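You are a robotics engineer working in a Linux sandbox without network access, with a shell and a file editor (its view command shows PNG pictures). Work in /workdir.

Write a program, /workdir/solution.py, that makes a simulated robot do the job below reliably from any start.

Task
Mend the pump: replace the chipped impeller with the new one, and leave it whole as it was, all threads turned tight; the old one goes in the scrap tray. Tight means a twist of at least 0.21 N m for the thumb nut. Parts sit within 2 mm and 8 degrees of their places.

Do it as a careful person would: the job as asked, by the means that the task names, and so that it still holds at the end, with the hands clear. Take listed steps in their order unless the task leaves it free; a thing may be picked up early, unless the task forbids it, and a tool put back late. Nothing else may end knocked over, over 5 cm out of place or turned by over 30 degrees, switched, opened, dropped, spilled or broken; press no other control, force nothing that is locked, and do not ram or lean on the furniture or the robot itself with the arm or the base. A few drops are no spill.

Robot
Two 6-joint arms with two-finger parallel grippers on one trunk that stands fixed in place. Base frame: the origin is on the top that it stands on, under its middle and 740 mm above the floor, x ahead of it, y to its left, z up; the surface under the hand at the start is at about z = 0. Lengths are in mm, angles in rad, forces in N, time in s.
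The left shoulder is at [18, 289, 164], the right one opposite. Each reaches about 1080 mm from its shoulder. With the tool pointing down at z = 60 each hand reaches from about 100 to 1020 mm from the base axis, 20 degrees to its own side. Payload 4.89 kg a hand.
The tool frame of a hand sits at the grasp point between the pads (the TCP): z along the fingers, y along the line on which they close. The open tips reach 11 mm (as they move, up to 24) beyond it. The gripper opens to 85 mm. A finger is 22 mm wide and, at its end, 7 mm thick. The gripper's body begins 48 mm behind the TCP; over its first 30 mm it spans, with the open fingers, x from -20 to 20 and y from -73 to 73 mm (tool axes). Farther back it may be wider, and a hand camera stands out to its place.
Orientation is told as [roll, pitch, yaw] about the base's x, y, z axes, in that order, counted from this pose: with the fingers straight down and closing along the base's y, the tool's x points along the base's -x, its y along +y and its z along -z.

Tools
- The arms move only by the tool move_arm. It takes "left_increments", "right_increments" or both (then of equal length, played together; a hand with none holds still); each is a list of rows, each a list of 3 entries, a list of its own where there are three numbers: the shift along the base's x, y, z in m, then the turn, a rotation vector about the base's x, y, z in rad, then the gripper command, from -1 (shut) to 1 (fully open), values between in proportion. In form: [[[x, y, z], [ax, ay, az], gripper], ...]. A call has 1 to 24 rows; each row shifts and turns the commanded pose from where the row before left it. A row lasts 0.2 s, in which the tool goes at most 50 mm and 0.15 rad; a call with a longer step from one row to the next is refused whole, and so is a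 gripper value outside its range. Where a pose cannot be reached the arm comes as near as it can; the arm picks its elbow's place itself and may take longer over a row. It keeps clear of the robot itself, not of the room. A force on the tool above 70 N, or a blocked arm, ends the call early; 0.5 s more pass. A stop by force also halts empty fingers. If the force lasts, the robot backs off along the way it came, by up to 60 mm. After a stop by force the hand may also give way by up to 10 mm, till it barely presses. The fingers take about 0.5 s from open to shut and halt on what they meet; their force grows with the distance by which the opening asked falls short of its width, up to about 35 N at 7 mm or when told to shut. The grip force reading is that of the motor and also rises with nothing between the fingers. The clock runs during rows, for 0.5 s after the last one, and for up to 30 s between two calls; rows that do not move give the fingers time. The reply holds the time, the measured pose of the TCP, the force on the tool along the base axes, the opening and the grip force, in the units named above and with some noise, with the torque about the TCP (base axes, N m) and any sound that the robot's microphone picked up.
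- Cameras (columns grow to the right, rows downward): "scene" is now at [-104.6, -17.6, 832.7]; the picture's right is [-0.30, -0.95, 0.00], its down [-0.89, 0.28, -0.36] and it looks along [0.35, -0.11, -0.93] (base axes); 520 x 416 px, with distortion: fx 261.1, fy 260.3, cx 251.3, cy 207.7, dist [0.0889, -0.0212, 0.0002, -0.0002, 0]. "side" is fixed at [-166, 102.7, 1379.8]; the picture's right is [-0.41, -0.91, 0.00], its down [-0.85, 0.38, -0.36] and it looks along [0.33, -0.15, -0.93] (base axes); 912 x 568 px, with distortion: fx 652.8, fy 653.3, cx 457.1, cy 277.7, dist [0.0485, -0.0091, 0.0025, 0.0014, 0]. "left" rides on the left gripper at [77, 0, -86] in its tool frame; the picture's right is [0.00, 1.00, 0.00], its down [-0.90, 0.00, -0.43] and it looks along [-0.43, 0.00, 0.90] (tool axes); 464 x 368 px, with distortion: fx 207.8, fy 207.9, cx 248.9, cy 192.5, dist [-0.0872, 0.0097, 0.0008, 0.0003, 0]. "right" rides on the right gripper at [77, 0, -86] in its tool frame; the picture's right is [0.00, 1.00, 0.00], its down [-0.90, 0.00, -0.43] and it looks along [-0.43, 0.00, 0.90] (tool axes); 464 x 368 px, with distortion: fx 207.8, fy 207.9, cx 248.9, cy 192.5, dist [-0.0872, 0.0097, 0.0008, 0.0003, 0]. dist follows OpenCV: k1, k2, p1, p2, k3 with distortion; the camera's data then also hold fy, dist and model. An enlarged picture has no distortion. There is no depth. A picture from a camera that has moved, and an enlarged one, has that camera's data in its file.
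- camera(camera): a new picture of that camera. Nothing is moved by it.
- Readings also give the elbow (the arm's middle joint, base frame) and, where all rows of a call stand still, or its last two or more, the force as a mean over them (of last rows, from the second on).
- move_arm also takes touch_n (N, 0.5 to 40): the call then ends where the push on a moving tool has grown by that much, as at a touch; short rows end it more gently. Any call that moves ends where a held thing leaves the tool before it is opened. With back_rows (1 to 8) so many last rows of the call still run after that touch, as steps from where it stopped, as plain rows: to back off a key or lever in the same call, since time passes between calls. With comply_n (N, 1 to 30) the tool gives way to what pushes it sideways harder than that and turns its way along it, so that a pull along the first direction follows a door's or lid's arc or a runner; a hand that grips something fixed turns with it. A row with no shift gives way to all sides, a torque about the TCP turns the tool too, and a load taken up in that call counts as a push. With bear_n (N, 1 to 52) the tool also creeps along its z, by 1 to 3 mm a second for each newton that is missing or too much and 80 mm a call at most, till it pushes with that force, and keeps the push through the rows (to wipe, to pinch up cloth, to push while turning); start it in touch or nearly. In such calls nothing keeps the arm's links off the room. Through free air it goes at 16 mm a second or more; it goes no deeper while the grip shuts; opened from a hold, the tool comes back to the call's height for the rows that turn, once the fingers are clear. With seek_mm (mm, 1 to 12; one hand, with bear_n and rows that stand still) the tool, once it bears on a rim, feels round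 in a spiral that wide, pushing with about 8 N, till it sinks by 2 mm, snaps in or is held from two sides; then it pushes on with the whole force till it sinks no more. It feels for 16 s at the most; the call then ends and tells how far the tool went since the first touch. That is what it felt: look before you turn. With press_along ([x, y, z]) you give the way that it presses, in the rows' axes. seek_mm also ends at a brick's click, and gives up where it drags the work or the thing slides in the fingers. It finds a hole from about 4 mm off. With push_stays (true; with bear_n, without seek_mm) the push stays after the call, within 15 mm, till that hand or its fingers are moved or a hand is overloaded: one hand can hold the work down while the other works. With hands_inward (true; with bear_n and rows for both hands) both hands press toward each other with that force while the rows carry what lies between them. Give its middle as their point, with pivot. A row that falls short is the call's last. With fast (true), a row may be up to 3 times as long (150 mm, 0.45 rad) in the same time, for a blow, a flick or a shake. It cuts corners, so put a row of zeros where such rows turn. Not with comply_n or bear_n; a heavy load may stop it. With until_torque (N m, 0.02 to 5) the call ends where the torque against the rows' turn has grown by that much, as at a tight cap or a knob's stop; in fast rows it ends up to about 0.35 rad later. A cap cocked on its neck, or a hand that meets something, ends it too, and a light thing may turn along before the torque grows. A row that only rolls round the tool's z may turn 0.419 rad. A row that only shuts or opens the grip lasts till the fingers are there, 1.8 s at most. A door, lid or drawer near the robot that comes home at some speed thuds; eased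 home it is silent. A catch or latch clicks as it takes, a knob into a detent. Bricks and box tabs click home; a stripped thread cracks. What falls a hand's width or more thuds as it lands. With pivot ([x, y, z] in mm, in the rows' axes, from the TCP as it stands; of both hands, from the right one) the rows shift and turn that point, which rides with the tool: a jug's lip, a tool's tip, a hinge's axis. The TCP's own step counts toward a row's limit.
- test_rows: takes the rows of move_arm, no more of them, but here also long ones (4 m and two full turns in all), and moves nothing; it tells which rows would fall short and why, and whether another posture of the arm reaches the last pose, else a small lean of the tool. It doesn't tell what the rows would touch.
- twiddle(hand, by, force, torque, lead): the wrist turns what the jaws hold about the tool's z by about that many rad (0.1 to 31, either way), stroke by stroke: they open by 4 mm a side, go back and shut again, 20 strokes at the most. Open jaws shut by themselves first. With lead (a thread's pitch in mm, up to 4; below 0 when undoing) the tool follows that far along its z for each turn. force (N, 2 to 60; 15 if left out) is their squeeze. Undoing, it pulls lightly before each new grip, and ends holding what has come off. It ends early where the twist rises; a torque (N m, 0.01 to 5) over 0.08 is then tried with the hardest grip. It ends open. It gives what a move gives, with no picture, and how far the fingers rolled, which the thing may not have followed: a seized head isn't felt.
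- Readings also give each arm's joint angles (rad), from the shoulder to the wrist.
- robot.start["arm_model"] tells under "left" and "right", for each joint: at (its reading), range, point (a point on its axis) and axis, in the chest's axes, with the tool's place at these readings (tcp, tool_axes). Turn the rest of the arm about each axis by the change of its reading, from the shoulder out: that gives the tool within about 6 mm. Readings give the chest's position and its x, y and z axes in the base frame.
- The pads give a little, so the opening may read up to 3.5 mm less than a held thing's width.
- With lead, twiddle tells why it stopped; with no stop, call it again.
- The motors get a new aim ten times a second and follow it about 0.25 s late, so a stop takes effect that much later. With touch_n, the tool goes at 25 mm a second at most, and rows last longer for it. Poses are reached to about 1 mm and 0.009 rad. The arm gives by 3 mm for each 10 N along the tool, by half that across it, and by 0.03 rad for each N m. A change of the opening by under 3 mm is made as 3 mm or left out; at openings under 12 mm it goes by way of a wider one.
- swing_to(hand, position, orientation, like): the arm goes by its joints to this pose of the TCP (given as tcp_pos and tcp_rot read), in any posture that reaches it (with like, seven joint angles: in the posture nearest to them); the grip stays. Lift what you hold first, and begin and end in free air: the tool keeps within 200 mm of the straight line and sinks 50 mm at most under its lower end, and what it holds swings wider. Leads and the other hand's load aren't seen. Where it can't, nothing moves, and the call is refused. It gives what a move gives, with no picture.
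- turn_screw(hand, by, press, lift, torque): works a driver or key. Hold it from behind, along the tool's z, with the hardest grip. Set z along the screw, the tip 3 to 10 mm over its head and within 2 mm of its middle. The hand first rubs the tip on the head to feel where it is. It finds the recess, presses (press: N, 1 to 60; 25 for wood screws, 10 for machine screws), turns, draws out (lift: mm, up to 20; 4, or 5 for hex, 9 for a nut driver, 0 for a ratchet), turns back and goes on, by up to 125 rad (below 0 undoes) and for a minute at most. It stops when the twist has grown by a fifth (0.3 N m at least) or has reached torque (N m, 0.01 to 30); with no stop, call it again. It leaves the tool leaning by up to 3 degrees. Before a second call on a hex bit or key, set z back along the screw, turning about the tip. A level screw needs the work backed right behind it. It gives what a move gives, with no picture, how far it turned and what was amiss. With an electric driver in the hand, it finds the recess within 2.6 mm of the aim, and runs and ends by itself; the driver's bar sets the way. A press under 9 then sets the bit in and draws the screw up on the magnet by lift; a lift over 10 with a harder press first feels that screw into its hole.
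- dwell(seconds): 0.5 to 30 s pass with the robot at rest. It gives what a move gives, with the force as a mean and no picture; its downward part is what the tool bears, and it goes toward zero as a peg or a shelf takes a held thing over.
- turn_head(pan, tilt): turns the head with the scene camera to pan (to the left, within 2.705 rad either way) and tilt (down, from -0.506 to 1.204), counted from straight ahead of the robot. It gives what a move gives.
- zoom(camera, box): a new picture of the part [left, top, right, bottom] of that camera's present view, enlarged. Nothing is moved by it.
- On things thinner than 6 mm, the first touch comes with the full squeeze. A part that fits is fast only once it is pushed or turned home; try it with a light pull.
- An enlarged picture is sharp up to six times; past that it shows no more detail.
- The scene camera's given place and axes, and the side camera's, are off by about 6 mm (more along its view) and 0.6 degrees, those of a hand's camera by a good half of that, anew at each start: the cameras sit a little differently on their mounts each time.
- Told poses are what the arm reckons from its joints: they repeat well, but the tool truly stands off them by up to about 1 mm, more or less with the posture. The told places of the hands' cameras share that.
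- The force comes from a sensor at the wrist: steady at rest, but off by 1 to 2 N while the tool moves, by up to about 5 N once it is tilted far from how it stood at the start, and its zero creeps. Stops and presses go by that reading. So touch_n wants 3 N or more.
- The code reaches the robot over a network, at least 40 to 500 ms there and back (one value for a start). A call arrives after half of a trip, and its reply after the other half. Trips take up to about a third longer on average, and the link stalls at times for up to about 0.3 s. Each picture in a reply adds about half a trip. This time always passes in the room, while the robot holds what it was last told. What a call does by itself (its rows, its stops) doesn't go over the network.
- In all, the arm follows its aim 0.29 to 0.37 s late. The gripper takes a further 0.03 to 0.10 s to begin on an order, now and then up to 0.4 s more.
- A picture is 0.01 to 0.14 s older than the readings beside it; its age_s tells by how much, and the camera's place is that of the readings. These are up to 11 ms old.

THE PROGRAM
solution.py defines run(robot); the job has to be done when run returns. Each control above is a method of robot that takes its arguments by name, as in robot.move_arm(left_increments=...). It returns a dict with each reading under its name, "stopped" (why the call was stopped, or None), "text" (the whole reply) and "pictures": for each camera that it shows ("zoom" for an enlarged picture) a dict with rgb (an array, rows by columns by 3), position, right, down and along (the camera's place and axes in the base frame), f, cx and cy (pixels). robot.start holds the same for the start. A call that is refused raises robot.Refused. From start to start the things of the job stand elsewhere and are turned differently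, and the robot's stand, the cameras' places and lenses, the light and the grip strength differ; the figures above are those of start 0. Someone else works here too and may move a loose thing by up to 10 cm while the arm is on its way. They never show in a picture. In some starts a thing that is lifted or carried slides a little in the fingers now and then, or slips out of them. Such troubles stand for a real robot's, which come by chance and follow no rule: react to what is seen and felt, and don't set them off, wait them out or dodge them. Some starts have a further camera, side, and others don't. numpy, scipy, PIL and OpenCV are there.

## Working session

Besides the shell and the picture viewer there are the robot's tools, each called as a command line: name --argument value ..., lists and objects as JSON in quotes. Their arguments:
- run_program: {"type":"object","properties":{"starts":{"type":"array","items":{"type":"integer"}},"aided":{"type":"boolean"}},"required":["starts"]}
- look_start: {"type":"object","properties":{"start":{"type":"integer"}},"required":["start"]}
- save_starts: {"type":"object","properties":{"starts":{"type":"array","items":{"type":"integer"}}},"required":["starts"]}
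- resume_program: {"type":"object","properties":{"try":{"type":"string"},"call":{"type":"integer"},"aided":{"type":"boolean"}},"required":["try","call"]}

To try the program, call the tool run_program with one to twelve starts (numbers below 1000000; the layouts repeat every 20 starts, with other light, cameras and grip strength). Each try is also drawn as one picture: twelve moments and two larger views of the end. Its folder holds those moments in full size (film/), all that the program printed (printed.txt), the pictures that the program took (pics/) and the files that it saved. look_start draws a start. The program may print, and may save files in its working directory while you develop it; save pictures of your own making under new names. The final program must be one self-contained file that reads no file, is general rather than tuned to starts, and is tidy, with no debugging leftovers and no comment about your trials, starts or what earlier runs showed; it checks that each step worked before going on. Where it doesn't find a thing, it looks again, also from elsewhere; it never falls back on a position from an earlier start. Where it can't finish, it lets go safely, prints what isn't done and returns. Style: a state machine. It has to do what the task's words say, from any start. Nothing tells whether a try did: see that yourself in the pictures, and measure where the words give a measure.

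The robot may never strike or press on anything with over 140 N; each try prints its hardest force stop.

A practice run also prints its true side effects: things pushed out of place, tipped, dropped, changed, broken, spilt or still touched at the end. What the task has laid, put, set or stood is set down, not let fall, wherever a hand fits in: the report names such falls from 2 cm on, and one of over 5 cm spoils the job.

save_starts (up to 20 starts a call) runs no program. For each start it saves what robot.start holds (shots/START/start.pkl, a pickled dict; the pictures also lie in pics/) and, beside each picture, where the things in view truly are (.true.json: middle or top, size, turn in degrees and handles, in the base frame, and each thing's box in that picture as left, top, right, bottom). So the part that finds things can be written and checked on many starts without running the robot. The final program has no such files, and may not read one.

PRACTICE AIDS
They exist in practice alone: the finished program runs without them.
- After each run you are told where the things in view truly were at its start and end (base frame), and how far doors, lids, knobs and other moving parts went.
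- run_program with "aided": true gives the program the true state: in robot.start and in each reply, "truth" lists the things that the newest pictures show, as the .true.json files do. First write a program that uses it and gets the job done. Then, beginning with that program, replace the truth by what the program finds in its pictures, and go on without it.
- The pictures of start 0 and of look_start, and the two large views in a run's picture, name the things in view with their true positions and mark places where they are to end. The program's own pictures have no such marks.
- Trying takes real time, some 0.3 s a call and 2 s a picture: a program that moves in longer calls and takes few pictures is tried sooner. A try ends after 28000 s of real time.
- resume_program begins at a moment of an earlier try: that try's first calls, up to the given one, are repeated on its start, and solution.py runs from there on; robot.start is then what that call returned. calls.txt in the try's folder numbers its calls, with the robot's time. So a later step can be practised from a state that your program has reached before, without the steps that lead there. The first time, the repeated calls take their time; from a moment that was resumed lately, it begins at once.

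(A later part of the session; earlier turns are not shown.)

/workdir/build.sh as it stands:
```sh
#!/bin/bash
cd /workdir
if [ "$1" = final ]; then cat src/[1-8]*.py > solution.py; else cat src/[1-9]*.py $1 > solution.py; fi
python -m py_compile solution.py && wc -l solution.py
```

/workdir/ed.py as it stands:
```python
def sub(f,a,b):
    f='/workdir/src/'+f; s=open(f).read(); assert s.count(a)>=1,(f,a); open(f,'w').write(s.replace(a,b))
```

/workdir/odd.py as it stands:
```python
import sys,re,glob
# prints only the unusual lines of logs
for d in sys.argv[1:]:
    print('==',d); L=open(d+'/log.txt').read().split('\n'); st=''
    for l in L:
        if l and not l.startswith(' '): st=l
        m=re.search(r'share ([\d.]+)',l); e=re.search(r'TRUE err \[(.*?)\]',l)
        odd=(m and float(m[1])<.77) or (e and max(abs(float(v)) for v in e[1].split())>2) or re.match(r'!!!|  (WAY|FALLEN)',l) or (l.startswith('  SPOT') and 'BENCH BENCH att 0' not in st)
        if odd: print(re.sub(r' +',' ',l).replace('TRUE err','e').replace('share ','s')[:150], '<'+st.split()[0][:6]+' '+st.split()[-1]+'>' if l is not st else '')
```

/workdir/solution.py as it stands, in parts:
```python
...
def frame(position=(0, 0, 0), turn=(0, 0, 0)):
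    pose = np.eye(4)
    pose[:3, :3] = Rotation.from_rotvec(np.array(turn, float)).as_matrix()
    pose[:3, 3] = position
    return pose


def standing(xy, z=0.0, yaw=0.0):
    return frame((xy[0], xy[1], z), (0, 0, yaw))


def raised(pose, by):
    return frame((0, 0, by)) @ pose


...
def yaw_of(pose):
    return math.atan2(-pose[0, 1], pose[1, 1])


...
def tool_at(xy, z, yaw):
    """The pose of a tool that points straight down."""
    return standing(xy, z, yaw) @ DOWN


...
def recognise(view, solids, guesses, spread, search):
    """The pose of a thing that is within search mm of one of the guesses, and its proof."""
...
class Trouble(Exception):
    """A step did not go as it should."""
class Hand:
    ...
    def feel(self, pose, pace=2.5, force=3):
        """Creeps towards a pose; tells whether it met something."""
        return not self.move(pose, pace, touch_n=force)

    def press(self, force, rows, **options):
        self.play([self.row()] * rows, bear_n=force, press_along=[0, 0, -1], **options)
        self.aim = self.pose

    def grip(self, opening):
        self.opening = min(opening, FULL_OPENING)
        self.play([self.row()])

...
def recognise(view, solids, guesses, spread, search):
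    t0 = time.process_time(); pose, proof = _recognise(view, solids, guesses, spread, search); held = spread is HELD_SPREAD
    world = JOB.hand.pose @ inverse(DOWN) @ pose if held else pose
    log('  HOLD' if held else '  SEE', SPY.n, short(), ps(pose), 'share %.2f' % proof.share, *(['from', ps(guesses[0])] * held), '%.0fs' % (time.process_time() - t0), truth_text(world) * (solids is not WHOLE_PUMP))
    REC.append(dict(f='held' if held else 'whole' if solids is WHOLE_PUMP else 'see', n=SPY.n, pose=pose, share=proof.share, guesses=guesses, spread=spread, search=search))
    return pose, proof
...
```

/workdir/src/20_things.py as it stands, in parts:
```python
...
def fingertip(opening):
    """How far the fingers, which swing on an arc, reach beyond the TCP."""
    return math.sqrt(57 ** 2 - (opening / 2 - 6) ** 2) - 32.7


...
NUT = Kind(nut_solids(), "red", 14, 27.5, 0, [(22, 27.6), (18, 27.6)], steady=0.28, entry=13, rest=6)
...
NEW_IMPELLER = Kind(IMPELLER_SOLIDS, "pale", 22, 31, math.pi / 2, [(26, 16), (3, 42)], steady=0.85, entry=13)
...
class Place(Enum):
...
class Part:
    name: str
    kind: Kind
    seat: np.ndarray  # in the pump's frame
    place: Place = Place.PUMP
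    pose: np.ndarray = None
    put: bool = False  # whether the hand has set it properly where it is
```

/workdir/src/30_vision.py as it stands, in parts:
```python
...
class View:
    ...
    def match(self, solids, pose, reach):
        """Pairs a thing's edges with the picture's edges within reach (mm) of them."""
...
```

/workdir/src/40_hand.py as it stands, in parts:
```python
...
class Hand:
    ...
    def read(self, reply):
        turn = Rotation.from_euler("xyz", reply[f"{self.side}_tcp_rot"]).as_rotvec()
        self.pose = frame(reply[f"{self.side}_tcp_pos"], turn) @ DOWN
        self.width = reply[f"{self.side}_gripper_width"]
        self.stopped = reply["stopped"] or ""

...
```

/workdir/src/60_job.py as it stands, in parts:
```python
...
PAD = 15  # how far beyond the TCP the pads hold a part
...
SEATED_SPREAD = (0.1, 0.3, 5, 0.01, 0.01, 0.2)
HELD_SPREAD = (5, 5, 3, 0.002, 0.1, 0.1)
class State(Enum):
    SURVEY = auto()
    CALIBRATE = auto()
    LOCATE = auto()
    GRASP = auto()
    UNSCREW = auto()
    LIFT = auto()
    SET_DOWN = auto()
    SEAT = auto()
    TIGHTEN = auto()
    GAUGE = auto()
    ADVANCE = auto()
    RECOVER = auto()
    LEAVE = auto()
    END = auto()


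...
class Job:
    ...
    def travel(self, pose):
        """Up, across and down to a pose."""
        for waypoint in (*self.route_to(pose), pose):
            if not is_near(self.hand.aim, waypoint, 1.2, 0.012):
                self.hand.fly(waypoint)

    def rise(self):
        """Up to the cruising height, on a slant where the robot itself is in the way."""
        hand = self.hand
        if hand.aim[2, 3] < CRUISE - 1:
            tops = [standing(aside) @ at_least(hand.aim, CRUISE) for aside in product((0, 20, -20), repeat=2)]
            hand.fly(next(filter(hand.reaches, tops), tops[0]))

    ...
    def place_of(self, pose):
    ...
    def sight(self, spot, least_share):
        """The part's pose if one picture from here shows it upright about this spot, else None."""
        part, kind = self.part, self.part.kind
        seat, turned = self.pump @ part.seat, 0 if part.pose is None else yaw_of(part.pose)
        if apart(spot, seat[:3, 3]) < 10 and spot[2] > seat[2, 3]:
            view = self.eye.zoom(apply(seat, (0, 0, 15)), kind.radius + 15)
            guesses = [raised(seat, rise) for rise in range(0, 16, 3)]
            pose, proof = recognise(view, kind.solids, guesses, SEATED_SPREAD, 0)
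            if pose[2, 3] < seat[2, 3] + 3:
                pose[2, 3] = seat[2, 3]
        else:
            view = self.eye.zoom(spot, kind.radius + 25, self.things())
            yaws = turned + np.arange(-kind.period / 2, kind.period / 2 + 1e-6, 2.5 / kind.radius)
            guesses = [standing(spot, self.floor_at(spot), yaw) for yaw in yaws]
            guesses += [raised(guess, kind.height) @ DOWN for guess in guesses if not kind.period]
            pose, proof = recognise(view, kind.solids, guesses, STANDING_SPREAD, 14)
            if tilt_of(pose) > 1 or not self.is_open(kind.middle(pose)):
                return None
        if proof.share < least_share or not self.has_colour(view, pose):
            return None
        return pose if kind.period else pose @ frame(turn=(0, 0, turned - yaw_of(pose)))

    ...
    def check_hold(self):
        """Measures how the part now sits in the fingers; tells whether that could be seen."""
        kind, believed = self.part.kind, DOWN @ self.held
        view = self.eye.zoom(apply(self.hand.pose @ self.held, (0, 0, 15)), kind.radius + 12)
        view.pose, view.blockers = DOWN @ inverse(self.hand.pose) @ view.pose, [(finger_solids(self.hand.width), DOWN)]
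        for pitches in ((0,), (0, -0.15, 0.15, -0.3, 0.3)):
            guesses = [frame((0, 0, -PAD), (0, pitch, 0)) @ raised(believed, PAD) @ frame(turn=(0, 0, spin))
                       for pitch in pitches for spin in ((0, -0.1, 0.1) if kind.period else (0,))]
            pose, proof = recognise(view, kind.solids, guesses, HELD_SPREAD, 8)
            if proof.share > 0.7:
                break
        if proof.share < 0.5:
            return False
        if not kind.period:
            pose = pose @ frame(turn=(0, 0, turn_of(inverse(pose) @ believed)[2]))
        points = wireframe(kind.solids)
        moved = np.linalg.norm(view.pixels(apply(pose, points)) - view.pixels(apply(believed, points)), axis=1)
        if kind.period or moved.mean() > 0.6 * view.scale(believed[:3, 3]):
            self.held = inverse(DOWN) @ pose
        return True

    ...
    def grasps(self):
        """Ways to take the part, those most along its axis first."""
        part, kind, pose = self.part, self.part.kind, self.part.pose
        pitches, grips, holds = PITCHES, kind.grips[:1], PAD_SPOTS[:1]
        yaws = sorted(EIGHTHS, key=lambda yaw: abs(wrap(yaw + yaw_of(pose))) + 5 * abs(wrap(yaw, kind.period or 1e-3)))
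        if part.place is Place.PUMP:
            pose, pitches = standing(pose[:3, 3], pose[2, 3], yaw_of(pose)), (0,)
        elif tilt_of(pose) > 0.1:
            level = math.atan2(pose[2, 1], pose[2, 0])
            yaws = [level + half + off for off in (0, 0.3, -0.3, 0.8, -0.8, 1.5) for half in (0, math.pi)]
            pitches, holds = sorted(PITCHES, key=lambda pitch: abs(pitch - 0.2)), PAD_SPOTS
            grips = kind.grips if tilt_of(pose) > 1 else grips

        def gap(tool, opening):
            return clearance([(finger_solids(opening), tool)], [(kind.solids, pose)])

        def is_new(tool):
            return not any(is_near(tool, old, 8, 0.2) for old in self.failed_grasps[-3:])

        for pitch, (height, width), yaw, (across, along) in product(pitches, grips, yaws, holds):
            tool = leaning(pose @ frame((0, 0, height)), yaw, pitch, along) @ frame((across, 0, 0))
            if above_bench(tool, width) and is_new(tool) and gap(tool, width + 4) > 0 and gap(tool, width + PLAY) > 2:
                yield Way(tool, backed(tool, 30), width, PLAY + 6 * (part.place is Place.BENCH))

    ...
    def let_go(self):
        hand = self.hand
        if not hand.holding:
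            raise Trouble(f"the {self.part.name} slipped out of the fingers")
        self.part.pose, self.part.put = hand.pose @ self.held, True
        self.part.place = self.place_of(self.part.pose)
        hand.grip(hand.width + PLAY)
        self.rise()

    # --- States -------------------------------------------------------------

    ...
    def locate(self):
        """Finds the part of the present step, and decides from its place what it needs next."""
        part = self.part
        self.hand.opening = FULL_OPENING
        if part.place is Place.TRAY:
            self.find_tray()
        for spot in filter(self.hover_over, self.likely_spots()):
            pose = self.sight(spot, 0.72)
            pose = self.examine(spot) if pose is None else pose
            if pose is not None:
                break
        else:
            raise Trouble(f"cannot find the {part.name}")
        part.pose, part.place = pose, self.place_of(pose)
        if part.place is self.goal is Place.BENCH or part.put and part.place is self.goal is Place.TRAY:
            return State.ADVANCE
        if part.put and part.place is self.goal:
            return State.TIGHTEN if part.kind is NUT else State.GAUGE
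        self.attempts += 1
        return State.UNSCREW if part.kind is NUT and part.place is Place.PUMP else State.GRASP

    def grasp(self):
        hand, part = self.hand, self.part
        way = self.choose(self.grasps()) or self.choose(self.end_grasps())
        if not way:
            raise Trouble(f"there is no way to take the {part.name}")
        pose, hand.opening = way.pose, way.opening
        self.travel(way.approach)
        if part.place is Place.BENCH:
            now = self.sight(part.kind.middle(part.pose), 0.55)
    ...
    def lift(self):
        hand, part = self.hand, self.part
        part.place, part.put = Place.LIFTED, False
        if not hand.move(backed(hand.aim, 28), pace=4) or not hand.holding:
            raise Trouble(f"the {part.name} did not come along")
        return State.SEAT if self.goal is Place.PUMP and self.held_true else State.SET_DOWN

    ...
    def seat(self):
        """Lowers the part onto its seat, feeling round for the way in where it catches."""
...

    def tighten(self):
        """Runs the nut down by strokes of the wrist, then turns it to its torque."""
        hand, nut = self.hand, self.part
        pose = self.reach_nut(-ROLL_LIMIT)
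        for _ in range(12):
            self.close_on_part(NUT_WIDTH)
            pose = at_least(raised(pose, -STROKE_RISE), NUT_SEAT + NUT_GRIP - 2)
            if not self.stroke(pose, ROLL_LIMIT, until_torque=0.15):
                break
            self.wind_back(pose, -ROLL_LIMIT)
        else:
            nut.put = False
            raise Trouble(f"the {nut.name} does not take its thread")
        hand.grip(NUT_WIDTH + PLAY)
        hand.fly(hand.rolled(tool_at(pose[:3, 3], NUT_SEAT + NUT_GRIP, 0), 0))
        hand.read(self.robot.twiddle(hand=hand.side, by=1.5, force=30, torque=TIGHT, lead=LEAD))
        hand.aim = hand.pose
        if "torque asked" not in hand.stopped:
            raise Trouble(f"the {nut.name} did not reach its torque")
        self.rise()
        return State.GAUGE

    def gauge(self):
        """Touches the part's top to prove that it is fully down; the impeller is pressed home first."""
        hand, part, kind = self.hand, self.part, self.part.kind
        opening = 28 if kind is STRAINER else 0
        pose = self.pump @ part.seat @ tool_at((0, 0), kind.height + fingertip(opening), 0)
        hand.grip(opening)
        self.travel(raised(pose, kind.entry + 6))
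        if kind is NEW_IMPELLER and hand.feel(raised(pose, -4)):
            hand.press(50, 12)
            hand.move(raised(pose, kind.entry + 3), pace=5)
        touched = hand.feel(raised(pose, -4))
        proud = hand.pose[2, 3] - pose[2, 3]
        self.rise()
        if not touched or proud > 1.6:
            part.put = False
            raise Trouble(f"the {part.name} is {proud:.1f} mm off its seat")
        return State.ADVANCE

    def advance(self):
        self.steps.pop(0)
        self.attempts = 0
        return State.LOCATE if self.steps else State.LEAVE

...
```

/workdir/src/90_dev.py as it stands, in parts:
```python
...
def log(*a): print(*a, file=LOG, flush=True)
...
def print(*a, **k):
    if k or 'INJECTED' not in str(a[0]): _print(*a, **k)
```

```bash
cd /workdir && cat > /tmp/st.py <<'E'
import glob,re,numpy as np,collections
# accuracy of the seated looks, and heights at touch
D=collections.defaultdict(list); G=collections.defaultdict(list); S=collections.defaultdict(list); P=[]; TT=[]
for f in sorted(glob.glob('runs/0[12]*/log.txt')):
    if int(f[5:8])<18: continue
    L=open(f).read().split('\n'); st=''
    for i,l in enumerate(L):
        if l and not l.startswith((' ','!')): st=l
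        if l.startswith('  SEE') and st.startswith('LOCATE') and 'PUMP PUMP' in st:
            m=re.match(r'  SEE \d+ (.*?) \[(\S+) (\S+) (\S+) y(\S+) t(\S+)\] share (\S+) \S+ TRUE err \[(.*?)\]',l)
            if m and float(m[7])>.72: D[m[1]].append((float(m[4]),float(m[8].split()[2]),float(m[6]),float(m[7])))
        m=re.match(r"    \d+ move t\d+ \d+ \{'(touch_n|bear_n|until_torque)': ([\d.]+).*?\} \[(\S+), (\S+), (\S+)\].*? F \[(\S+), (\S+), (\S+)\]",l)
        if m:
            name=' '.join(st.split()[1:-5]).replace('right ','').replace('left ','')
            if st.startswith('GAUGE'): G[name,m[1]].append(float(m[5]))
            if st.startswith('SEAT'): S[name,m[1]].append(float(m[5]))
            if st.startswith('TIGHTEN') and 'torque grew' in l: TT.append(float(m[5]))
np.set_printoptions(precision=2,suppress=True,linewidth=150)
q=lambda v:np.percentile(v,[0,5,25,50,75,95,100])
for k,v in D.items():
    v=np.array(v); print(k,len(v),'z',q(v[:,0]),'err',q(v[:,1]),'\n   tilt',q(v[:,2]),'share',q(v[:,3]))
for k,v in G.items(): print('GAUGE',k,len(v),q(v))
for k,v in S.items(): print('SEAT',k,len(v),q(v))
print('tight',len(TT),q(TT))
E
python /tmp/st.py; grep -A9 "^GAUGE new" runs/026_start40/log.txt | cut -c1-150;  grep -A9 "^SEAT new" runs/026_start40/log.txt | cut -c1-150
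```

```text
new impeller 31 z [62.7  62.95 63.85 64.2  64.45 64.85 68.  ] err [-1.8  -1.55 -0.65 -0.3  -0.1   0.3   0.4 ] 
   tilt [0.1 0.1 0.1 0.2 0.3 1.4 1.7] share [0.89 0.9  0.91 0.92 0.93 0.94 0.95]
strainer 31 z [79.3 79.4 79.9 80.7 81.1 81.6 81.8] err [-0.7  -0.6  -0.1   0.7   1.05  1.6   1.8 ] 
   tilt [0.6 0.6 0.7 0.7 0.7 0.8 0.8] share [0.88 0.9  0.94 0.94 0.94 0.95 0.96]
cover 30 z [83.3  83.55 83.9  84.25 84.4  84.66 85.4 ] err [-0.7  -0.46 -0.1   0.25  0.4   0.65  1.4 ] 
   tilt [0.   0.   0.1  0.1  0.2  0.35 0.4 ] share [0.73 0.77 0.8  0.82 0.85 0.87 0.88]
thumb nut 57 z [94.6  95.34 95.8  96.2  96.6  96.9  97.1 ] err [-1.6  -0.86 -0.4  -0.1   0.3   0.62  0.9 ] 
   tilt [0.  0.  0.1 0.1 0.1 0.1 0.2] share [0.89 0.9  0.93 0.94 0.97 0.99 1.  ]
GAUGE ('new impeller', 'touch_n') 62 [118.4 118.5 118.7 118.9 119.1 119.3 123.6]
GAUGE ('new impeller', 'bear_n') 31 [118.2 118.3 118.5 118.6 118.8 119.  119.1]
GAUGE ('strainer', 'touch_n') 31 [125.2  125.3  125.5  125.6  125.7  126.25 126.3 ]
GAUGE ('cover', 'touch_n') 31 [155.5  155.65 155.8  155.9  156.   156.4  158.5 ]
GAUGE ('thumb nut', 'touch_n') 57 [141.1 141.1 141.2 141.4 141.5 141.8 142. ]
SEAT ('new impeller', 'touch_n') 32 [113.4  114.88 116.1  116.7  117.1  117.45 117.8 ]
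SEAT ('new impeller', 'bear_n') 32 [103.9  104.4  104.6  104.85 105.2  107.08 110.4 ]
SEAT ('strainer', 'touch_n') 31 [109.8  109.8  110.   110.3  110.5  110.65 111.3 ]
SEAT ('cover', 'touch_n') 32 [136.5  136.66 137.   137.3  137.53 143.31 150.1 ]
SEAT ('thumb nut', 'touch_n') 57 [132.7  132.88 133.1  133.3  133.6  139.58 140.3 ]
SEAT ('thumb nut', 'bear_n') 6 [132.8  132.83 132.95 133.25 133.4  133.55 133.6 ]
SEAT ('cover', 'bear_n') 2 [140.8  140.99 141.75 142.7  143.65 144.41 144.6 ]
tight 57 [125.7 126.  126.6 126.9 127.3 127.8 128.2]
GAUGE new impeller PUMP PUMP att 1 t358
    261 move t360 1  [261.9, 27.1, 194.7] [0.003, 0.0, 0.003] F [0.5, 0.0, -0.3] Tz -0.02 w 0.0 33.8  
    263 move t361 2  [261.4, 26.4, 194.8] [0.003, 0.0, 0.094] F [0.3, -0.2, -0.3] Tz -0.02 w 0.0 34.2  
    264 move t362 3  [261.8, 26.5, 138.0] [0.003, 0.0, 0.094] F [0.9, 0.2, -0.1] Tz 0.0 w 0.0 33.7  
    265 move t365 10 {'touch_n': 3} [261.8, 26.7, 119.0] [0.002, 0.002, 0.103] F [0.6, -0.1, 1.3] Tz 0.02 w 0.0 33.7 TOUCH 
    266 move t368 12 {'bear_n': 50} [261.8, 26.8, 118.6] [0.002, 0.0, 0.103] F [-7.4, -10.6, 49.4] Tz -0.01 w 0.0 34.0  
    267 move t370 4  [261.7, 26.8, 118.7] [0.0, 0.0, 0.096] F [2.1, -2.8, 8.4] Tz 0.05 w 0.0 34.4  
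    268 move t371 9 {'touch_n': 3} [261.6, 26.9, 118.8] [0.0, 0.0, 0.096] F [1.0, 0.3, 1.0] Tz 0.01 w 0.0 33.5 TOUCH 
    270 move t372 3  [261.5, 26.9, 195.1] [0.0, 0.0, 0.094] F [1.3, 0.6, -0.9] Tz -0.02 w 0.0 34.0  
LOCATE strainer PUMP BENCH att 0 t372
SEAT new impeller PUMP LIFTED att 1 t339
    247 move t341 4  [124.6, 157.1, 195.2] [0.0, 0.007, -0.478] F [0.6, 0.4, -0.9] Tz -0.01 w 16.1 43.8  
    248 move t343 6  [261.5, 27.3, 195.2] [-0.002, 0.009, 0.096] F [0.3, 0.0, -0.5] Tz 0.0 w 16.1 43.9  
    249 move t344 3  [261.8, 27.1, 139.9] [0.003, 0.007, 0.105] F [0.5, 0.4, -0.3] Tz 0.0 w 16.1 43.9  
    250 zoom [262.0, 27.0, 114.0] y6 t0;
  HOLD 250 new impeller [-0.1 0.1 -40.2 y-0.4 t0.6] share 0.83 from [0.2 0.0 -41.1 y-0.2 t0.4] 0s TRUE err [-0.7  0.2  1.2] y6 t0
    251 move t346 2  [261.5, 27.0, 127.3] [0.002, 0.009, 0.105] F [0.5, -0.1, 0.0] Tz 0.01 w 16.1 43.9  
    252 move t348 14 {'touch_n': 3} [262.0, 26.7, 116.7] [0.002, 0.011, 0.105] F [0.5, 0.8, 0.1] Tz 0.03 w 16.1 43.2 TOUCH 
    253 move t354 6 {'bear_n': 30, 'seek_mm': 3} [261.8, 27.4, 105.1] [-0.01, 0.018, 0.105] F [0.3, 0.4, 1.1] Tz -0.01 w 16.1 43.7  the right tool wen
    254 move t355 1  [261.8, 27.4, 105.1] [-0.01, 0.018, 0.105] F [0.8, 0.1, 0.1] Tz 0.0 w 26.4 0.2  
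```

```bash
cd /workdir && cp -r src data/src_v2 && cat > /tmp/e.py <<'E'
from ed import sub
J='60_job.py'
sub(J,"""    TIGHTEN = auto()
    GAUGE = auto()
""","""    PRESS = auto()
    TIGHTEN = auto()
""")
sub(J,"""            pose, proof = recognise(view, kind.solids, guesses, SEATED_SPREAD, 0)
            if pose[2, 3] < seat[2, 3] + 3:
                pose[2, 3] = seat[2, 3]
""","""            pose, proof = recognise(view, kind.solids, guesses, SEATED_SPREAD, 0)
""")
sub(J,"""        for pitches in ((0,), (0, -0.15, 0.15, -0.3, 0.3)):
            guesses = [frame((0, 0, -PAD), (0, pitch, 0)) @ raised(believed, PAD) @ frame(turn=(0, 0, spin))
                       for pitch in pitches for spin in ((0, -0.1, 0.1) if kind.period else (0,))]
            pose, proof = recognise(view, kind.solids, guesses, HELD_SPREAD, 8)
            if proof.share > 0.7:
                break
        if proof.share < 0.5:
""","""
        def fit(pitches):
            guesses = [frame((0, 0, -PAD), (0, pitch, 0)) @ raised(believed, PAD) @ frame(turn=(0, 0, spin))
                       for pitch in pitches for spin in ((0, -0.1, 0.1) if kind.period else (0,))]
            return recognise(view, kind.solids, guesses, HELD_SPREAD, 8)

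        pose, proof = fit([0])
        if proof.share < 0.7:
            tipped, other_proof = fit([-0.15, 0.15, -0.3, 0.3])
            if other_proof.share > proof.share + 0.05:
                pose, proof = tipped, other_proof
        if proof.share < 0.5:
""")
sub(J,"""            pose, pitches = standing(pose[:3, 3], pose[2, 3], yaw_of(pose)), (0,)
""","""            pitches = (0,)
""")
sub(J,"""        part.pose, part.place = pose, self.place_of(pose)
        if part.place is self.goal is Place.BENCH or part.put and part.place is self.goal is Place.TRAY:
            return State.ADVANCE
        if part.put and part.place is self.goal:
            return State.TIGHTEN if part.kind is NUT else State.GAUGE
        self.attempts += 1
""","""        part.pose, part.place = pose, self.place_of(pose)
        home = part.place is Place.PUMP and pose[2, 3] < part.seat[2, 3] + 3
        if part.place is not Place.ASTRAY:
            part.pose = standing(pose[:3, 3], (part.seat if home else pose)[2, 3], yaw_of(pose))
        if part.place is self.goal and (part.put or self.goal is Place.BENCH):
            if self.goal is not Place.PUMP:
                return State.ADVANCE
            if part.kind is NEW_IMPELLER:
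                return State.PRESS
            if part.kind is NUT and not part.tight:
                return State.TIGHTEN
            if home:
                return State.ADVANCE
        part.put = part.tight = False
        self.attempts += 1
""")
sub(J,"""        part.place, part.put = Place.LIFTED, False
""","""        part.place = Place.LIFTED
""")
s=open('src/'+J).read()
a=s.index("    def gauge(self):"); b=s.index("    def advance(self):")
s=s[:a]+s[b:]
s=s.replace("    def tighten(self):",'''    def press(self):
        """Pushes the impeller home with the shut fingers, whose height then proves that it is fully down."""
        hand, part, kind = self.hand, self.part, self.part.kind
        pose = self.pump @ part.seat @ tool_at((0, 0), kind.height + fingertip(0), 0)
        hand.grip(0)
        self.travel(raised(pose, kind.entry + 6))
        if hand.feel(raised(pose, -4), pace=2):
            hand.press(50, 12)
        proud = hand.pose[2, 3] - pose[2, 3]
        self.rise()
        if abs(proud) > 1.6:
            part.put = False
            raise Trouble(f"the {part.name} is {proud:.1f} mm off its seat")
        return State.ADVANCE

    def tighten(self):''')
open('src/'+J,'w').write(s)
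sub(J,"""        self.rise()
        return State.GAUGE
""","""        nut.tight = True
        self.rise()
        return State.LOCATE
""")
sub('20_things.py',"""    put: bool = False  # whether the hand has set it properly where it is
""","""    put: bool = False  # whether the hand has set it properly where it is
    tight: bool = False  # whether the hand has turned it to its torque
""")
E
PYTHONPATH=. python /tmp/e.py && ./build.sh && grep -n "GAUGE\|gauge" solution.py; python - <<'E'
import glob,re,numpy as np,collections
D=collections.defaultdict(list)
for f in sorted(glob.glob('/workdir/runs/0[12]*/log.txt')):
    if int(f[14:17])<18: continue
    st=''
    for l in open(f):
        if not l.startswith((' ','!')): st=l
        if l.startswith('  SEE') and st.startswith('LOCATE') and ('BENCH PUMP' in st or 'TRAY PUMP' in st):
            m=re.match(r'  SEE \d+ (.*?) \[(\S+) (\S+) (\S+) y(\S+) t(\S+)\] share (\S+)',l)
            D[m[1]].append((float(m[4]),float(m[7])))
for k,v in D.items(): print(k,len(v),np.percentile(v,[0,5,50,95,100],axis=0).T.round(2).tolist())
E
sed -n '/@304/,+14p' data/log027_55.txt | cut -c1-160; grep -B4 "@304" data/log027_55.txt | cut -c1-160; grep -B4 -A12 "@208" runs/026_start40/log.txt | cut -c1-160
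```

```text
1600 solution.py
thumb nut 76 [[88.2, 89.2, 90.1, 91.02, 91.4], [0.9, 0.93, 0.96, 0.99, 1.0]]
cover 34 [[83.5, 83.66, 83.9, 84.34, 84.4], [0.74, 0.78, 0.84, 0.87, 0.88]]
strainer 33 [[78.1, 79.12, 80.4, 81.16, 82.3], [0.93, 0.93, 0.94, 0.97, 1.0]]
chipped impeller 33 [[62.8, 63.06, 63.8, 64.1, 64.3], [0.86, 0.87, 0.9, 0.93, 0.94]]
!!! TROUBLE @304 stopped in row 4 (right hand): the held thing left the tool; the commanded pose is now the measured one
LOCATE cover PUMP LIFTED att 2 t466
    307 move t469 4  [295.2, 324.8, 195.1] [0.0, -0.004, 0.782] F [0.2, -0.2, -0.4] Tz -0.01 w 85.3 0.0  
    308 zoom [308.0, 338.0, 24.0] y-95 t0;
  SEE 308 cover [308.5 337.2 -0.0 y-5.0 t0.0] share 0.88 1s TRUE err [ 0.5 -0.8 -0. ] y-95 t0
GRASP cover PUMP BENCH att 3 t469
    311 move t473 4  [308.6, 337.3, 194.9] [0.0, 0.001, -0.086] F [-0.3, -0.8, -0.2] Tz -0.01 w 43.5 0.0  
    312 move t475 4  [308.0, 336.5, 82.7] [0.002, 0.002, -0.084] F [0.4, -0.3, 0.3] Tz -0.01 w 43.5 0.0  
    313 zoom [308.0, 338.0, 24.0] y-95 t0;
  SEE 313 cover [308.2 337.4 -0.0 y-5.0 t0.0] share 0.86 1s TRUE err [ 0.2 -0.6 -0. ] y-95 t0
    314 move t478 2  [307.9, 337.6, 78.8] [0.0, 0.002, -0.084] F [0.0, -0.7, 0.5] Tz 0.0 w 43.5 0.1  
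    315 move t480 7 {'touch_n': 4} [308.0, 337.5, 53.1] [0.0, 0.002, -0.084] F [0.0, -0.1, 0.1] Tz 0.0 w 43.5 0.0  
    316 move t482 1  [308.0, 337.5, 53.1] [0.001, 0.002, -0.089] F [-0.1, -0.5, 0.0] Tz 0.0 w 27.5 43.8  
    317 move t484 8  [308.3, 337.6, 81.0] [0.001, 0.002, -0.089] F [0.3, -0.3, -1.1] Tz -0.03 w 27.5 43.4  
SEAT cover PUMP LIFTED att 3 t484
    301 move t462 1  [295.4, 324.8, 53.8] [0.0, -0.002, -0.007] F [0.2, -0.8, 1.4] Tz 0.01 w 27.5 44.1  
    302 move t465 8  [295.4, 325.0, 81.3] [0.0, -0.004, -0.007] F [-0.1, -0.4, -1.3] Tz -0.01 w 27.5 43.3  
SEAT cover PUMP LIFTED att 1 t465
    304 move t466 4  [295.1, 324.7, 195.3] [0.0, -0.004, -0.007] F [0.1, -0.1, -0.6] Tz -0.02 w 0.0 35.7  stopped in row 4 (right hand): the held thing left the
!!! TROUBLE @304 stopped in row 4 (right hand): the held thing left the tool; the commanded pose is now the measured one
    206 move t299 2  [266.0, -289.7, 194.4] [0.0, 0.0, 0.0] F [0.7, -0.3, -0.4] Tz 0.01 w 16.1 43.8  
    207 move t301 4  [265.9, -290.5, 99.8] [0.002, -0.002, 0.0] F [0.5, -0.3, -0.2] Tz 0.01 w 16.1 43.6  
    208 zoom [265.0, -290.0, 67.0] y-90 t1;
  HOLD 208 chipped impeller [-0.7 -0.1 -48.5 y-0.5 t0.1] share 0.90 from [-0.5 -0.0 -40.8 y-0.0 t0.1] 0s TRUE err [ 0.2 -0.5 -0.2] y-90 t1
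!!! TROUBLE @208 the chipped impeller has shifted in the fingers
    209 move t303 8  [265.8, -290.3, 127.6] [0.002, 0.0, 0.0] F [0.7, 0.1, -0.7] Tz -0.01 w 16.1 43.8  
SET_DOWN chipped impeller TRAY LIFTED att 2 t303
    212 move t305 3  [265.6, -290.4, 195.0] [0.0, 0.0, 0.0] F [0.7, -0.1, -1.1] Tz -0.01 w 16.1 43.6  
    213 move t307 4  [265.7, -290.3, 194.8] [0.002, 0.0, 0.782] F [0.7, 0.2, -0.9] Tz -0.02 w 16.1 43.6  
    214 camera [265.0, -291.0, 162.0] y-46 t1;
    217 move t309 4  [269.2, -294.2, 194.4] [0.002, 0.0, 0.004] F [0.5, -0.1, -0.4] Tz 0.01 w 16.1 43.9  
    218 move t311 3  [269.0, -294.4, 107.4] [0.002, -0.002, 0.002] F [0.5, 0.3, -0.3] Tz 0.02 w 16.1 43.8  
    219 zoom [268.0, -295.0, 74.0] y-90 t1;
  HOLD 219 chipped impeller [-0.7 -0.3 -49.2 y-0.3 t1.3] share 0.93 from [-0.7 -0.1 -48.5 y-0.5 t0.1] 0s TRUE err [ 0.7  0.4 -0.4] y-90 t1
    220 move t316 22 {'touch_n': 3} [269.6, -294.3, 52.8] [0.002, -0.002, 0.002] F [0.9, 0.3, 0.4] Tz 0.01 w 16.1 44.0 TOUCH 
    221 move t317 1  [269.5, -294.3, 52.8] [0.002, -0.002, 0.002] F [0.6, 0.2, -0.1] Tz 0.01 w 26.4 0.0  
    223 move t319 5  [269.3, -294.5, 195.7] [0.002, -0.002, 0.002] F [0.7, 0.1, -0.5] Tz -0.01 w 26.4 0.1  
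```

run_program --starts '[56,63,64,65,66,67]' --aided true

```text
start 56: the program ran to its end; ended at 906 s after 555 calls; force stops 0; side effects: none; picture: runs/028_start56/film.png
truly, at the start (base frame, mm): new impeller middle [87.0, 44.0, 16.0], turned 52.0 degrees; pump cover middle [209.0, 26.0, 108.0], turned -86.0 degrees; thumb nut middle [205.0, 80.0, 104.0], turned -86.0 degrees; thumb nut middle [212.0, -28.0, 104.0], turned -86.0 degrees; pump scrap top [143.0, -196.0, 4.0], turned -73.0 degrees; pump leaflet middle [477.0, 20.0, 133.0], turned -92.0 degrees
truly, at the end (base frame, mm): new impeller middle [209.0, 26.0, 80.0], turned 94.0 degrees; pump cover middle [209.0, 26.0, 108.0], turned -86.0 degrees; thumb nut middle [205.0, 80.0, 104.0], turned 152.0 degrees; thumb nut middle [212.0, -28.0, 104.0], turned -178.0 degrees; chipped impeller middle [153.0, -185.0, 20.0], turned -35.0 degrees; pump scrap top [142.0, -196.0, 4.0], turned -74.0 degrees; pump leaflet middle [477.0, 20.0, 133.0], turned -92.0 degrees
SET_DOWN: stopped in row 8 (right hand): the held thing left the tool
GRASP: the new impeller is no longer where it was

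start 63: the program ran to its end; ended at 681 s after 474 calls; force stops 0; side effects: none; picture: runs/028_start63/film.png
truly, at the start (base frame, mm): new impeller middle [122.0, 56.0, 16.0], turned -86.0 degrees; pump cover middle [263.0, 44.0, 108.0], turned -96.0 degrees; thumb nut middle [269.0, 97.0, 104.0], turned -96.0 degrees; thumb nut middle [257.0, -10.0, 104.0], turned -96.0 degrees; chipped impeller middle [263.0, 44.0, 80.0], turned -96.0 degrees; pump scrap top [321.0, -200.0, 4.0], turned -76.0 degrees; pump leaflet middle [567.0, 113.0, 133.0], turned -84.0 degrees; scrap tray middle [321.0, -200.0, 14.0], turned -76.0 degrees
truly, at the end (base frame, mm): new impeller middle [263.0, 44.0, 80.0], turned -6.0 degrees; pump cover middle [263.0, 44.0, 108.0], turned -96.0 degrees; thumb nut middle [269.0, 97.0, 104.0], turned 159.0 degrees; thumb nut middle [257.0, -10.0, 104.0], turned 159.0 degrees; chipped impeller middle [322.0, -202.0, 20.0], turned -90.0 degrees; pump scrap top [321.0, -200.0, 4.0], turned -76.0 degrees; pump leaflet middle [567.0, 113.0, 133.0], turned -84.0 degrees
SEAT: stopped in row 5 (right hand): the held thing left the tool

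start 64: the program ran to its end; ended at 648 s after 442 calls; force stops 0; side effects: none; picture: runs/028_start64/film.png
truly, at the start (base frame, mm): new impeller middle [154.0, 192.0, 16.0], turned -175.0 degrees; pump cover middle [311.0, 112.0, 108.0], turned -84.0 degrees; thumb nut middle [306.0, 165.0, 104.0], turned -84.0 degrees; thumb nut middle [316.0, 58.0, 104.0], turned -84.0 degrees; chipped impeller middle [311.0, 112.0, 80.0], turned -84.0 degrees; pump scrap top [287.0, -84.0, 4.0], turned -67.0 degrees; pump leaflet middle [567.0, 245.0, 133.0], turned -79.0 degrees; scrap tray middle [287.0, -84.0, 14.0], turned -67.0 degrees
truly, at the end (base frame, mm): new impeller middle [311.0, 112.0, 80.0], turned -174.0 degrees; pump cover middle [311.0, 111.0, 108.0], turned -84.0 degrees; thumb nut middle [306.0, 165.0, 104.0], turned 177.0 degrees; thumb nut middle [316.0, 58.0, 104.0], turned -178.0 degrees; chipped impeller middle [285.0, -85.0, 20.0], turned -90.0 degrees; pump scrap top [287.0, -84.0, 4.0], turned -67.0 degrees; scrap tray middle [287.0, -84.0, 14.0], turned -67.0 degrees

start 65: the program ran to its end; ended at 695 s after 477 calls; force stops 0; side effects: none; picture: runs/028_start65/film.png
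truly, at the start (base frame, mm): new impeller middle [150.0, 96.0, 16.0], turned -141.0 degrees; fluff strainer middle [302.0, 81.0, 91.0], turned -85.0 degrees; pump cover middle [302.0, 81.0, 108.0], turned -85.0 degrees; thumb nut middle [297.0, 135.0, 104.0], turned -85.0 degrees; thumb nut middle [306.0, 28.0, 104.0], turned -85.0 degrees; pump scrap top [426.0, -196.0, 4.0], turned -96.0 degrees; pump leaflet middle [623.0, 69.0, 133.0], turned -79.0 degrees; scrap tray middle [426.0, -196.0, 14.0], turned -96.0 degrees
truly, at the end (base frame, mm): new impeller middle [302.0, 82.0, 79.0], turned 4.0 degrees; fluff strainer middle [301.0, 82.0, 91.0], turned -86.0 degrees; pump cover middle [301.0, 82.0, 108.0], turned -85.0 degrees; thumb nut middle [297.0, 135.0, 104.0], turned 175.0 degrees; thumb nut middle [306.0, 28.0, 104.0], turned -89.0 degrees; chipped impeller middle [427.0, -198.0, 20.0], turned -89.0 degrees; pump scrap top [426.0, -196.0, 4.0], turned -96.0 degrees
SEAT: stopped in row 5 (right hand): the held thing left the tool

start 66: the program ran to its end; ended at 632 s after 440 calls; force stops 0; side effects: none; picture: runs/028_start66/film.png
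truly, at the start (base frame, mm): new impeller middle [181.0, 234.0, 16.0], turned 106.0 degrees; pump cover middle [288.0, 107.0, 108.0], turned -94.0 degrees; thumb nut middle [292.0, 161.0, 104.0], turned -94.0 degrees; thumb nut middle [285.0, 54.0, 104.0], turned -94.0 degrees; chipped impeller middle [288.0, 107.0, 80.0], turned -94.0 degrees; pump scrap top [262.0, -161.0, 4.0], turned -64.0 degrees; pump leaflet middle [584.0, 62.0, 133.0], turned -107.0 degrees; scrap tray middle [262.0, -161.0, 14.0], turned -64.0 degrees
truly, at the end (base frame, mm): new impeller middle [289.0, 108.0, 79.0], turned 86.0 degrees; pump cover middle [288.0, 107.0, 108.0], turned -94.0 degrees; thumb nut middle [292.0, 161.0, 104.0], turned 161.0 degrees; thumb nut middle [285.0, 54.0, 104.0], turned 157.0 degrees; chipped impeller middle [263.0, -161.0, 20.0], turned -90.0 degrees; pump scrap top [262.0, -161.0, 4.0], turned -64.0 degrees; scrap tray middle [262.0, -161.0, 14.0], turned -64.0 degrees; pump leaflet middle [584.0, 62.0, 133.0], turned -107.0 degrees

start 67: the program ran to its end; ended at 737 s after 501 calls; force stops 0; side effects: none; picture: runs/028_start67/film.png
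truly, at the start (base frame, mm): new impeller middle [338.0, 47.0, 16.0], turned -62.0 degrees; pump cover middle [219.0, 148.0, 108.0], turned -89.0 degrees; thumb nut middle [218.0, 202.0, 104.0], turned -89.0 degrees; thumb nut middle [220.0, 94.0, 104.0], turned -89.0 degrees; chipped impeller middle [219.0, 148.0, 80.0], turned -89.0 degrees; pump scrap top [298.0, -93.0, 4.0], turned -113.0 degrees; pump leaflet middle [526.0, 70.0, 133.0], turned -83.0 degrees; scrap tray middle [298.0, -93.0, 14.0], turned -113.0 degrees
truly, at the end (base frame, mm): new impeller middle [219.0, 148.0, 79.0], turned -89.0 degrees; pump cover middle [218.0, 148.0, 108.0], turned -89.0 degrees; thumb nut middle [218.0, 202.0, 104.0], turned 115.0 degrees; thumb nut middle [220.0, 94.0, 104.0], turned 165.0 degrees; chipped impeller middle [300.0, -96.0, 20.0], turned -89.0 degrees; pump scrap top [298.0, -93.0, 4.0], turned -113.0 degrees; pump leaflet middle [526.0, 70.0, 133.0], turned -83.0 degrees; scrap tray middle [298.0, -93.0, 14.0], turned -113.0 degrees
SET_DOWN: the cover did not touch down where it should
SET_DOWN: the cover did not touch down where it should
SET_DOWN: the cover did not touch down where it should
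SET_DOWN: the cover did not touch down where it should
SET_DOWN: the cover did not touch down where it should
SET_DOWN: stopped in row 3 (right hand): the held thing left the tool
```

```bash
cd /workdir && cp runs/028_start67/log.txt data/log028_67.txt; cp runs/028_start67/rec.pkl data/rec028_67.pkl; python odd.py runs/028_start{56,63,65}; awk '/^GRASP cover BENCH/{p=1} p{print; n++} n>62{exit}' runs/028_start67/log.txt | cut -c1-150
```

```text
== runs/028_start56
 SEE 163 cover [245.5 300.2 -0.0 y0.0 t0.0] s0.76 1s e [-0.5 0.2 -0. ] y-90 t0 <LOCATE t284>
 WAY [186.3 -232.6 195.0 y135.0 t14.3] 0s <SET_DO t330>
 WAY [158.4 -191.3 49.2 y135.0 t14.3] 1s <SET_DO t330>
!!! TROUBLE @212 stopped in row 8 (right hand): the held thing left the tool; the commanded pose is now the measured one 
 SEE 216 chipped impeller [284.0 8.4 -0.0 y135.6 t0.0] s0.05 0s e [ 52. 182.4 1.5] y140 t117 <LOCATE t352>
 FALLEN 221 chipped impeller [275.3 3.0 27.6 y-7.3 t119.8] s0.19 spot [285.9 4.3 15.5] 5s e [ 56.7 177.2 5.9] y140 t117 <LOCATE t352>
 SPOT [ 236.7 -172.8 15.5] <LOCATE t352>
 WAY [236.7 -222.6 195.0 y90.0 t14.3] 0s <LOCATE t352>
 SEE 234 chipped impeller [229.2 -176.5 -0.0 y167.6 t0.0] s0.33 0s e [-2.8 -2.5 1.5] y140 t117 <LOCATE t352>
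 WAY [236.7 -123.0 195.0 y-90.0 t14.3] 0s <LOCATE t352>
 FALLEN 239 chipped impeller [227.9 -187.3 21.1 y49.0 t118.5] s0.80 spot [ 236.7 -172.8 15.5] 5s e [-0.4 -0.1 -0.3] y140 t117 <LOCATE t352>
 WAY [237.4 -153.3 27.7 y-105.6 t11.0] 1s <GRASP t387>
 WAY [295.0 -189.2 49.3 y-90.0 t71.6] 0s <SET_DO t404>
 WAY [185.6 -232.2 195.0 y135.0 t14.3] 0s <SET_DO t436>
 WAY [157.3 -191.9 49.4 y135.0 t14.3] 1s <SET_DO t436>
 WAY [188.3 -223.0 195.0 y135.0 t14.3] 0s <LOCATE t466>
 WAY [87.4 45.4 40.9 y-128.7 t7.2] 0s <GRASP t477>
 SEE 307 new impeller [95.6 31.4 -0.0 y0.8 t0.0] s0.03 0s e [ 1.6 -109.6 -0.5] y57 t0 <GRASP t477>
!!! TROUBLE @307 the new impeller is no longer where it was 
 SEE 316 new impeller [79.3 29.5 0.0 y-69.9 t0.0] s0.07 0s e [ -14.7 -111.5 -0.5] y57 t0 <LOCATE t494>
 FALLEN 323 new impeller [71.3 51.1 34.9 y-94.9 t165.5] s0.02 spot [86.3 43.9 15.5] 5s e [-20.4 -93. 3.9] y57 t0 <LOCATE t494>
 SPOT [ 93.1 138.9 15.5] <LOCATE t494>
 SEE 399 cover [245.5 300.1 -0.0 y0.0 t0.0] s0.76 1s e [-0.5 0.1 -0. ] y-90 t0 <LOCATE t622>
== runs/028_start63
!!! TROUBLE @233 stopped in row 5 (right hand): the held thing left the tool; the commanded pose is now the measured one 
 SEE 237 new impeller [174.8 51.9 -0.0 y-84.9 t0.0] s0.26 0s e [13.8 -2.1 -0.5] y-148 t0 <LOCATE t328>
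 FALLEN 242 new impeller [161.8 60.4 31.9 y-51.7 t149.4] s0.34 spot [185. 51.3 15.5] 5s e [6.6 1.1 2.6] y-148 t0 <LOCATE t328>
 SPOT [159.2 50.5 15.5] <LOCATE t328>
== runs/028_start65
!!! TROUBLE @237 stopped in row 5 (right hand): the held thing left the tool; the commanded pose is now the measured one 
 SEE 241 new impeller [301.8 81.6 71.4 y7.5 t0.2] s0.23 0s e [ 89.8 -73.4 70.9] y-8 t0 <LOCATE t336>
 FALLEN 246 new impeller [300.9 75.7 92.6 y40.2 t163.2] s0.48 spot [301.7 81.7 86. ] 7s e [ 91.3 -75.6 61.7] y-8 t0 <LOCATE t336>
 SPOT [211.7 154.9 15.5] <LOCATE t336>
GRASP cover BENCH PUMP att 1 t236
    146 move t239 2  [218.3, 147.7, 195.0] [-0.002, 0.0, 0.011] F [0.2, -0.7, -0.1] Tz -0.01 w 38.1 0.1  
    147 move t240 2  [218.5, 147.6, 166.9] [-0.002, 0.0, 0.011] F [0.1, -0.4, 0.1] Tz -0.01 w 38.1 0.0  
    148 move t242 8 {'touch_n': 4} [218.5, 147.7, 137.2] [-0.002, 0.0, 0.011] F [0.0, -0.5, 0.1] Tz 0.0 w 38.1 0.0  
    149 move t243 1  [218.4, 147.7, 137.2] [-0.002, 0.0, 0.011] F [-0.1, -0.5, 0.2] Tz -0.01 w 27.5 42.0  
    150 move t246 8  [218.4, 147.7, 165.3] [-0.002, 0.0, 0.011] F [-0.1, -0.6, -0.5] Tz -0.01 w 27.5 42.1  
SET_DOWN cover BENCH LIFTED att 1 t246
    153 move t248 2  [218.3, 147.9, 195.5] [-0.002, 0.0, 0.011] F [-0.2, -0.7, -0.5] Tz -0.02 w 27.5 41.6  
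    154 move t250 7  [319.7, 374.8, 195.4] [0.0, 0.003, 0.002] F [-0.2, -0.7, -0.5] Tz -0.02 w 27.5 41.7  
    155 move t251 3  [320.1, 374.9, 108.7] [0.002, 0.002, 0.002] F [-0.1, -0.4, -0.7] Tz -0.01 w 27.5 41.8  
    156 zoom [320.0, 375.0, 80.0] y-89 t0;
  HOLD 156 cover [-0.1 0.1 -53.4 y0.1 t0.2] share 0.91 from [0.0 0.0 -53.2 y0.1 t0.1] 0s TRUE err [ 0.   0.  -0.7] y-89 t0
    157 move t256 22 {'touch_n': 3} [320.0, 374.8, 53.1] [0.0, 0.002, 0.002] F [-0.3, -1.0, 1.3] Tz -0.02 w 27.5 42.0 TOUCH 
    158 move t258 1  [320.0, 374.7, 53.0] [0.0, 0.002, 0.002] F [0.0, -0.6, 0.2] Tz -0.01 w 37.6 0.1  
    160 move t259 5  [319.9, 375.4, 194.8] [0.0, 0.002, 0.002] F [0.0, -0.5, 0.0] Tz -0.01 w 37.6 0.1  
LOCATE cover BENCH BENCH att 1 t259
    163 zoom [320.0, 375.0, 24.0] y-90 t0;
  SEE 163 cover [319.4 374.9 -0.0 y0.1 t0.0] share 0.84 1s TRUE err [-0.6 -0.1 -0. ] y-90 t0
LOCATE strainer BENCH PUMP att 0 t259
    166 move t264 7  [218.4, 147.7, 194.7] [0.0, 0.003, 0.002] F [0.0, -0.4, -0.1] Tz -0.02 w 85.1 0.0  
    167 zoom [219.0, 148.0, 91.0] y-89 t0;
  SEE 167 strainer [218.5 147.7 80.1 y1.3 t0.7] share 0.94 0s TRUE err [-0.6 -0.3  0.1] y-89 t0
GRASP strainer BENCH PUMP att 1 t264
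    170 move t266 2  [218.5, 147.9, 194.6] [-0.002, 0.004, 0.011] F [0.2, -0.6, 0.2] Tz -0.02 w 46.4 0.1  
    171 move t267 3  [218.6, 148.2, 140.2] [-0.002, 0.004, 0.011] F [0.0, -0.1, 0.0] Tz 0.0 w 46.4 0.1  
    172 move t270 8 {'touch_n': 4} [218.7, 148.2, 109.8] [-0.002, 0.004, 0.011] F [0.0, -0.4, 0.2] Tz 0.01 w 46.4 0.0  
    173 move t272 1  [218.8, 148.3, 110.0] [0.0, -0.002, 0.011] F [0.2, -0.2, 0.1] Tz 0.0 w 36.1 41.9  
    174 move t274 8  [218.6, 148.0, 137.6] [-0.002, -0.002, 0.011] F [-0.1, -0.6, -0.3] Tz -0.02 w 36.1 41.6  
SET_DOWN strainer BENCH LIFTED att 1 t274
    177 move t276 3  [218.6, 147.9, 194.9] [0.0, -0.002, 0.011] F [0.0, -0.7, -0.4] Tz -0.02 w 36.1 41.3  
    178 move t278 5  [345.6, 225.0, 194.7] [0.0, -0.003, 0.002] F [-0.4, -0.1, -0.2] Tz -0.01 w 36.1 41.2  
    179 move t279 4  [345.0, 225.4, 84.9] [0.0, -0.003, 0.002] F [0.2, -0.4, 0.0] Tz 0.01 w 36.1 41.1  
    180 zoom [345.0, 225.0, 66.0] y-89 t0;
  HOLD 180 strainer [0.4 -0.1 -30.6 y0.1 t0.3] share 0.92 from [-0.3 0.0 -30.0 y0.1 t0.1] 0s TRUE err [ 0.4  0.3 -0.7] y-89 t0
    181 move t284 22 {'touch_n': 3} [345.6, 225.2, 29.9] [0.0, -0.003, 0.002] F [-0.2, -0.1, 0.5] Tz 0.0 w 36.1 41.7 TOUCH 
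    182 move t286 1  [345.6, 225.2, 29.9] [0.0, -0.003, 0.002] F [-0.2, -0.4, 0.1] Tz 0.0 w 46.0 0.1  
    184 move t287 5  [345.5, 225.2, 195.2] [0.0, -0.003, 0.002] F [-0.1, -0.3, -0.2] Tz 0.0 w 46.0 0.1  
LOCATE strainer BENCH BENCH att 1 t287
    187 zoom [346.0, 225.0, 11.0] y-90 t0;
  SEE 187 strainer [345.2 225.3 -0.0 y-0.1 t0.0] share 0.96 0s TRUE err [-0.8  0.3 -0. ] y-90 t0
LOCATE chipped impeller TRAY PUMP att 0 t287
    190 move t290 5  [218.5, 147.3, 195.1] [0.002, 0.004, 0.0] F [0.2, -0.1, -0.1] Tz -0.01 w 85.1 0.0  
    191 zoom [219.0, 148.0, 80.0] y-89 t0;
  SEE 191 chipped impeller [218.3 147.7 63.0 y0.8 t0.2] share 0.91 0s TRUE err [-0.7 -0.3 -1.5] y-89 t0
GRASP chipped impeller TRAY PUMP att 1 t290
    194 move t293 2  [218.2, 148.1, 194.6] [0.002, -0.003, 0.017] F [0.2, -0.3, -0.1] Tz -0.02 w 26.4 0.0  
    195 move t294 3  [218.4, 147.3, 134.8] [0.002, -0.003, 0.017] F [0.1, -0.4, -0.2] Tz -0.01 w 26.0 0.1  
    196 move t297 8 {'touch_n': 4} [218.6, 147.4, 105.8] [0.0, -0.004, 0.009] F [-0.3, -0.3, 0.0] Tz 0.0 w 26.0 0.1  
    197 move t298 1  [218.6, 147.5, 106.0] [0.002, -0.004, 0.009] F [-0.3, 0.1, 0.9] Tz 0.0 w 16.1 41.8  
    198 move t300 8  [218.5, 147.7, 133.7] [0.0, -0.004, 0.009] F [-0.2, -0.5, -0.3] Tz -0.02 w 16.1 41.7  
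SET_DOWN chipped impeller TRAY LIFTED att 1 t300
    201 move t302 3  [218.1, 147.4, 195.3] [0.0, -0.002, 0.009] F [-0.2, -0.3, -0.4] Tz -0.02 w 16.1 41.9  
    202 move t304 7  [301.0, -97.2, 195.7] [-0.002, 0.0, 0.001] F [0.2, -0.4, 0.0] Tz -0.02 w 16.1 41.8  
    203 camera [301.0, -97.0, 170.0] y-89 t0;
    206 move t307 2  [299.7, -96.3, 194.7] [-0.002, 0.002, 0.001] F [0.2, -0.2, 0.0] Tz -0.01 w 16.1 42.1  
    207 move t308 4  [298.7, -96.1, 101.1] [0.005, -0.003, 0.002] F [-0.2, -0.6, -0.1] Tz -0.01 w 16.1 41.8  
    208 zoom [299.0, -96.0, 75.0] y-89 t0;
  HOLD 208 chipped impeller [-0.1 0.1 -41.9 y-0.0 t0.7] share 0.92 from [-0.5 -0.0 -42.0 y0.3 t0.3] 0s TRUE err [-0.2  0.2 -0.3] y-89 t0
    209 move t313 22 {'touch_n': 3} [299.4, -96.2, 46.0] [0.004, -0.003, 0.002] F [0.0, -0.4, 0.9] Tz 0.0 w 16.1 42.2 TOUCH 
    210 move t315 1  [299.4, -96.3, 45.9] [0.004, -0.003, 0.002] F [-0.1, -0.4, 0.0] Tz 0.0 w 26.4 0.0  
    212 move t316 5  [298.5, -96.2, 195.2] [0.005, -0.003, 0.002] F [-0.1, -0.3, -0.3] Tz -0.02 w 26.4 0.1  
LOCATE chipped impeller TRAY TRAY att 1 t316
    215 camera [300.0, -96.0, 20.0] y-89 t0;
```

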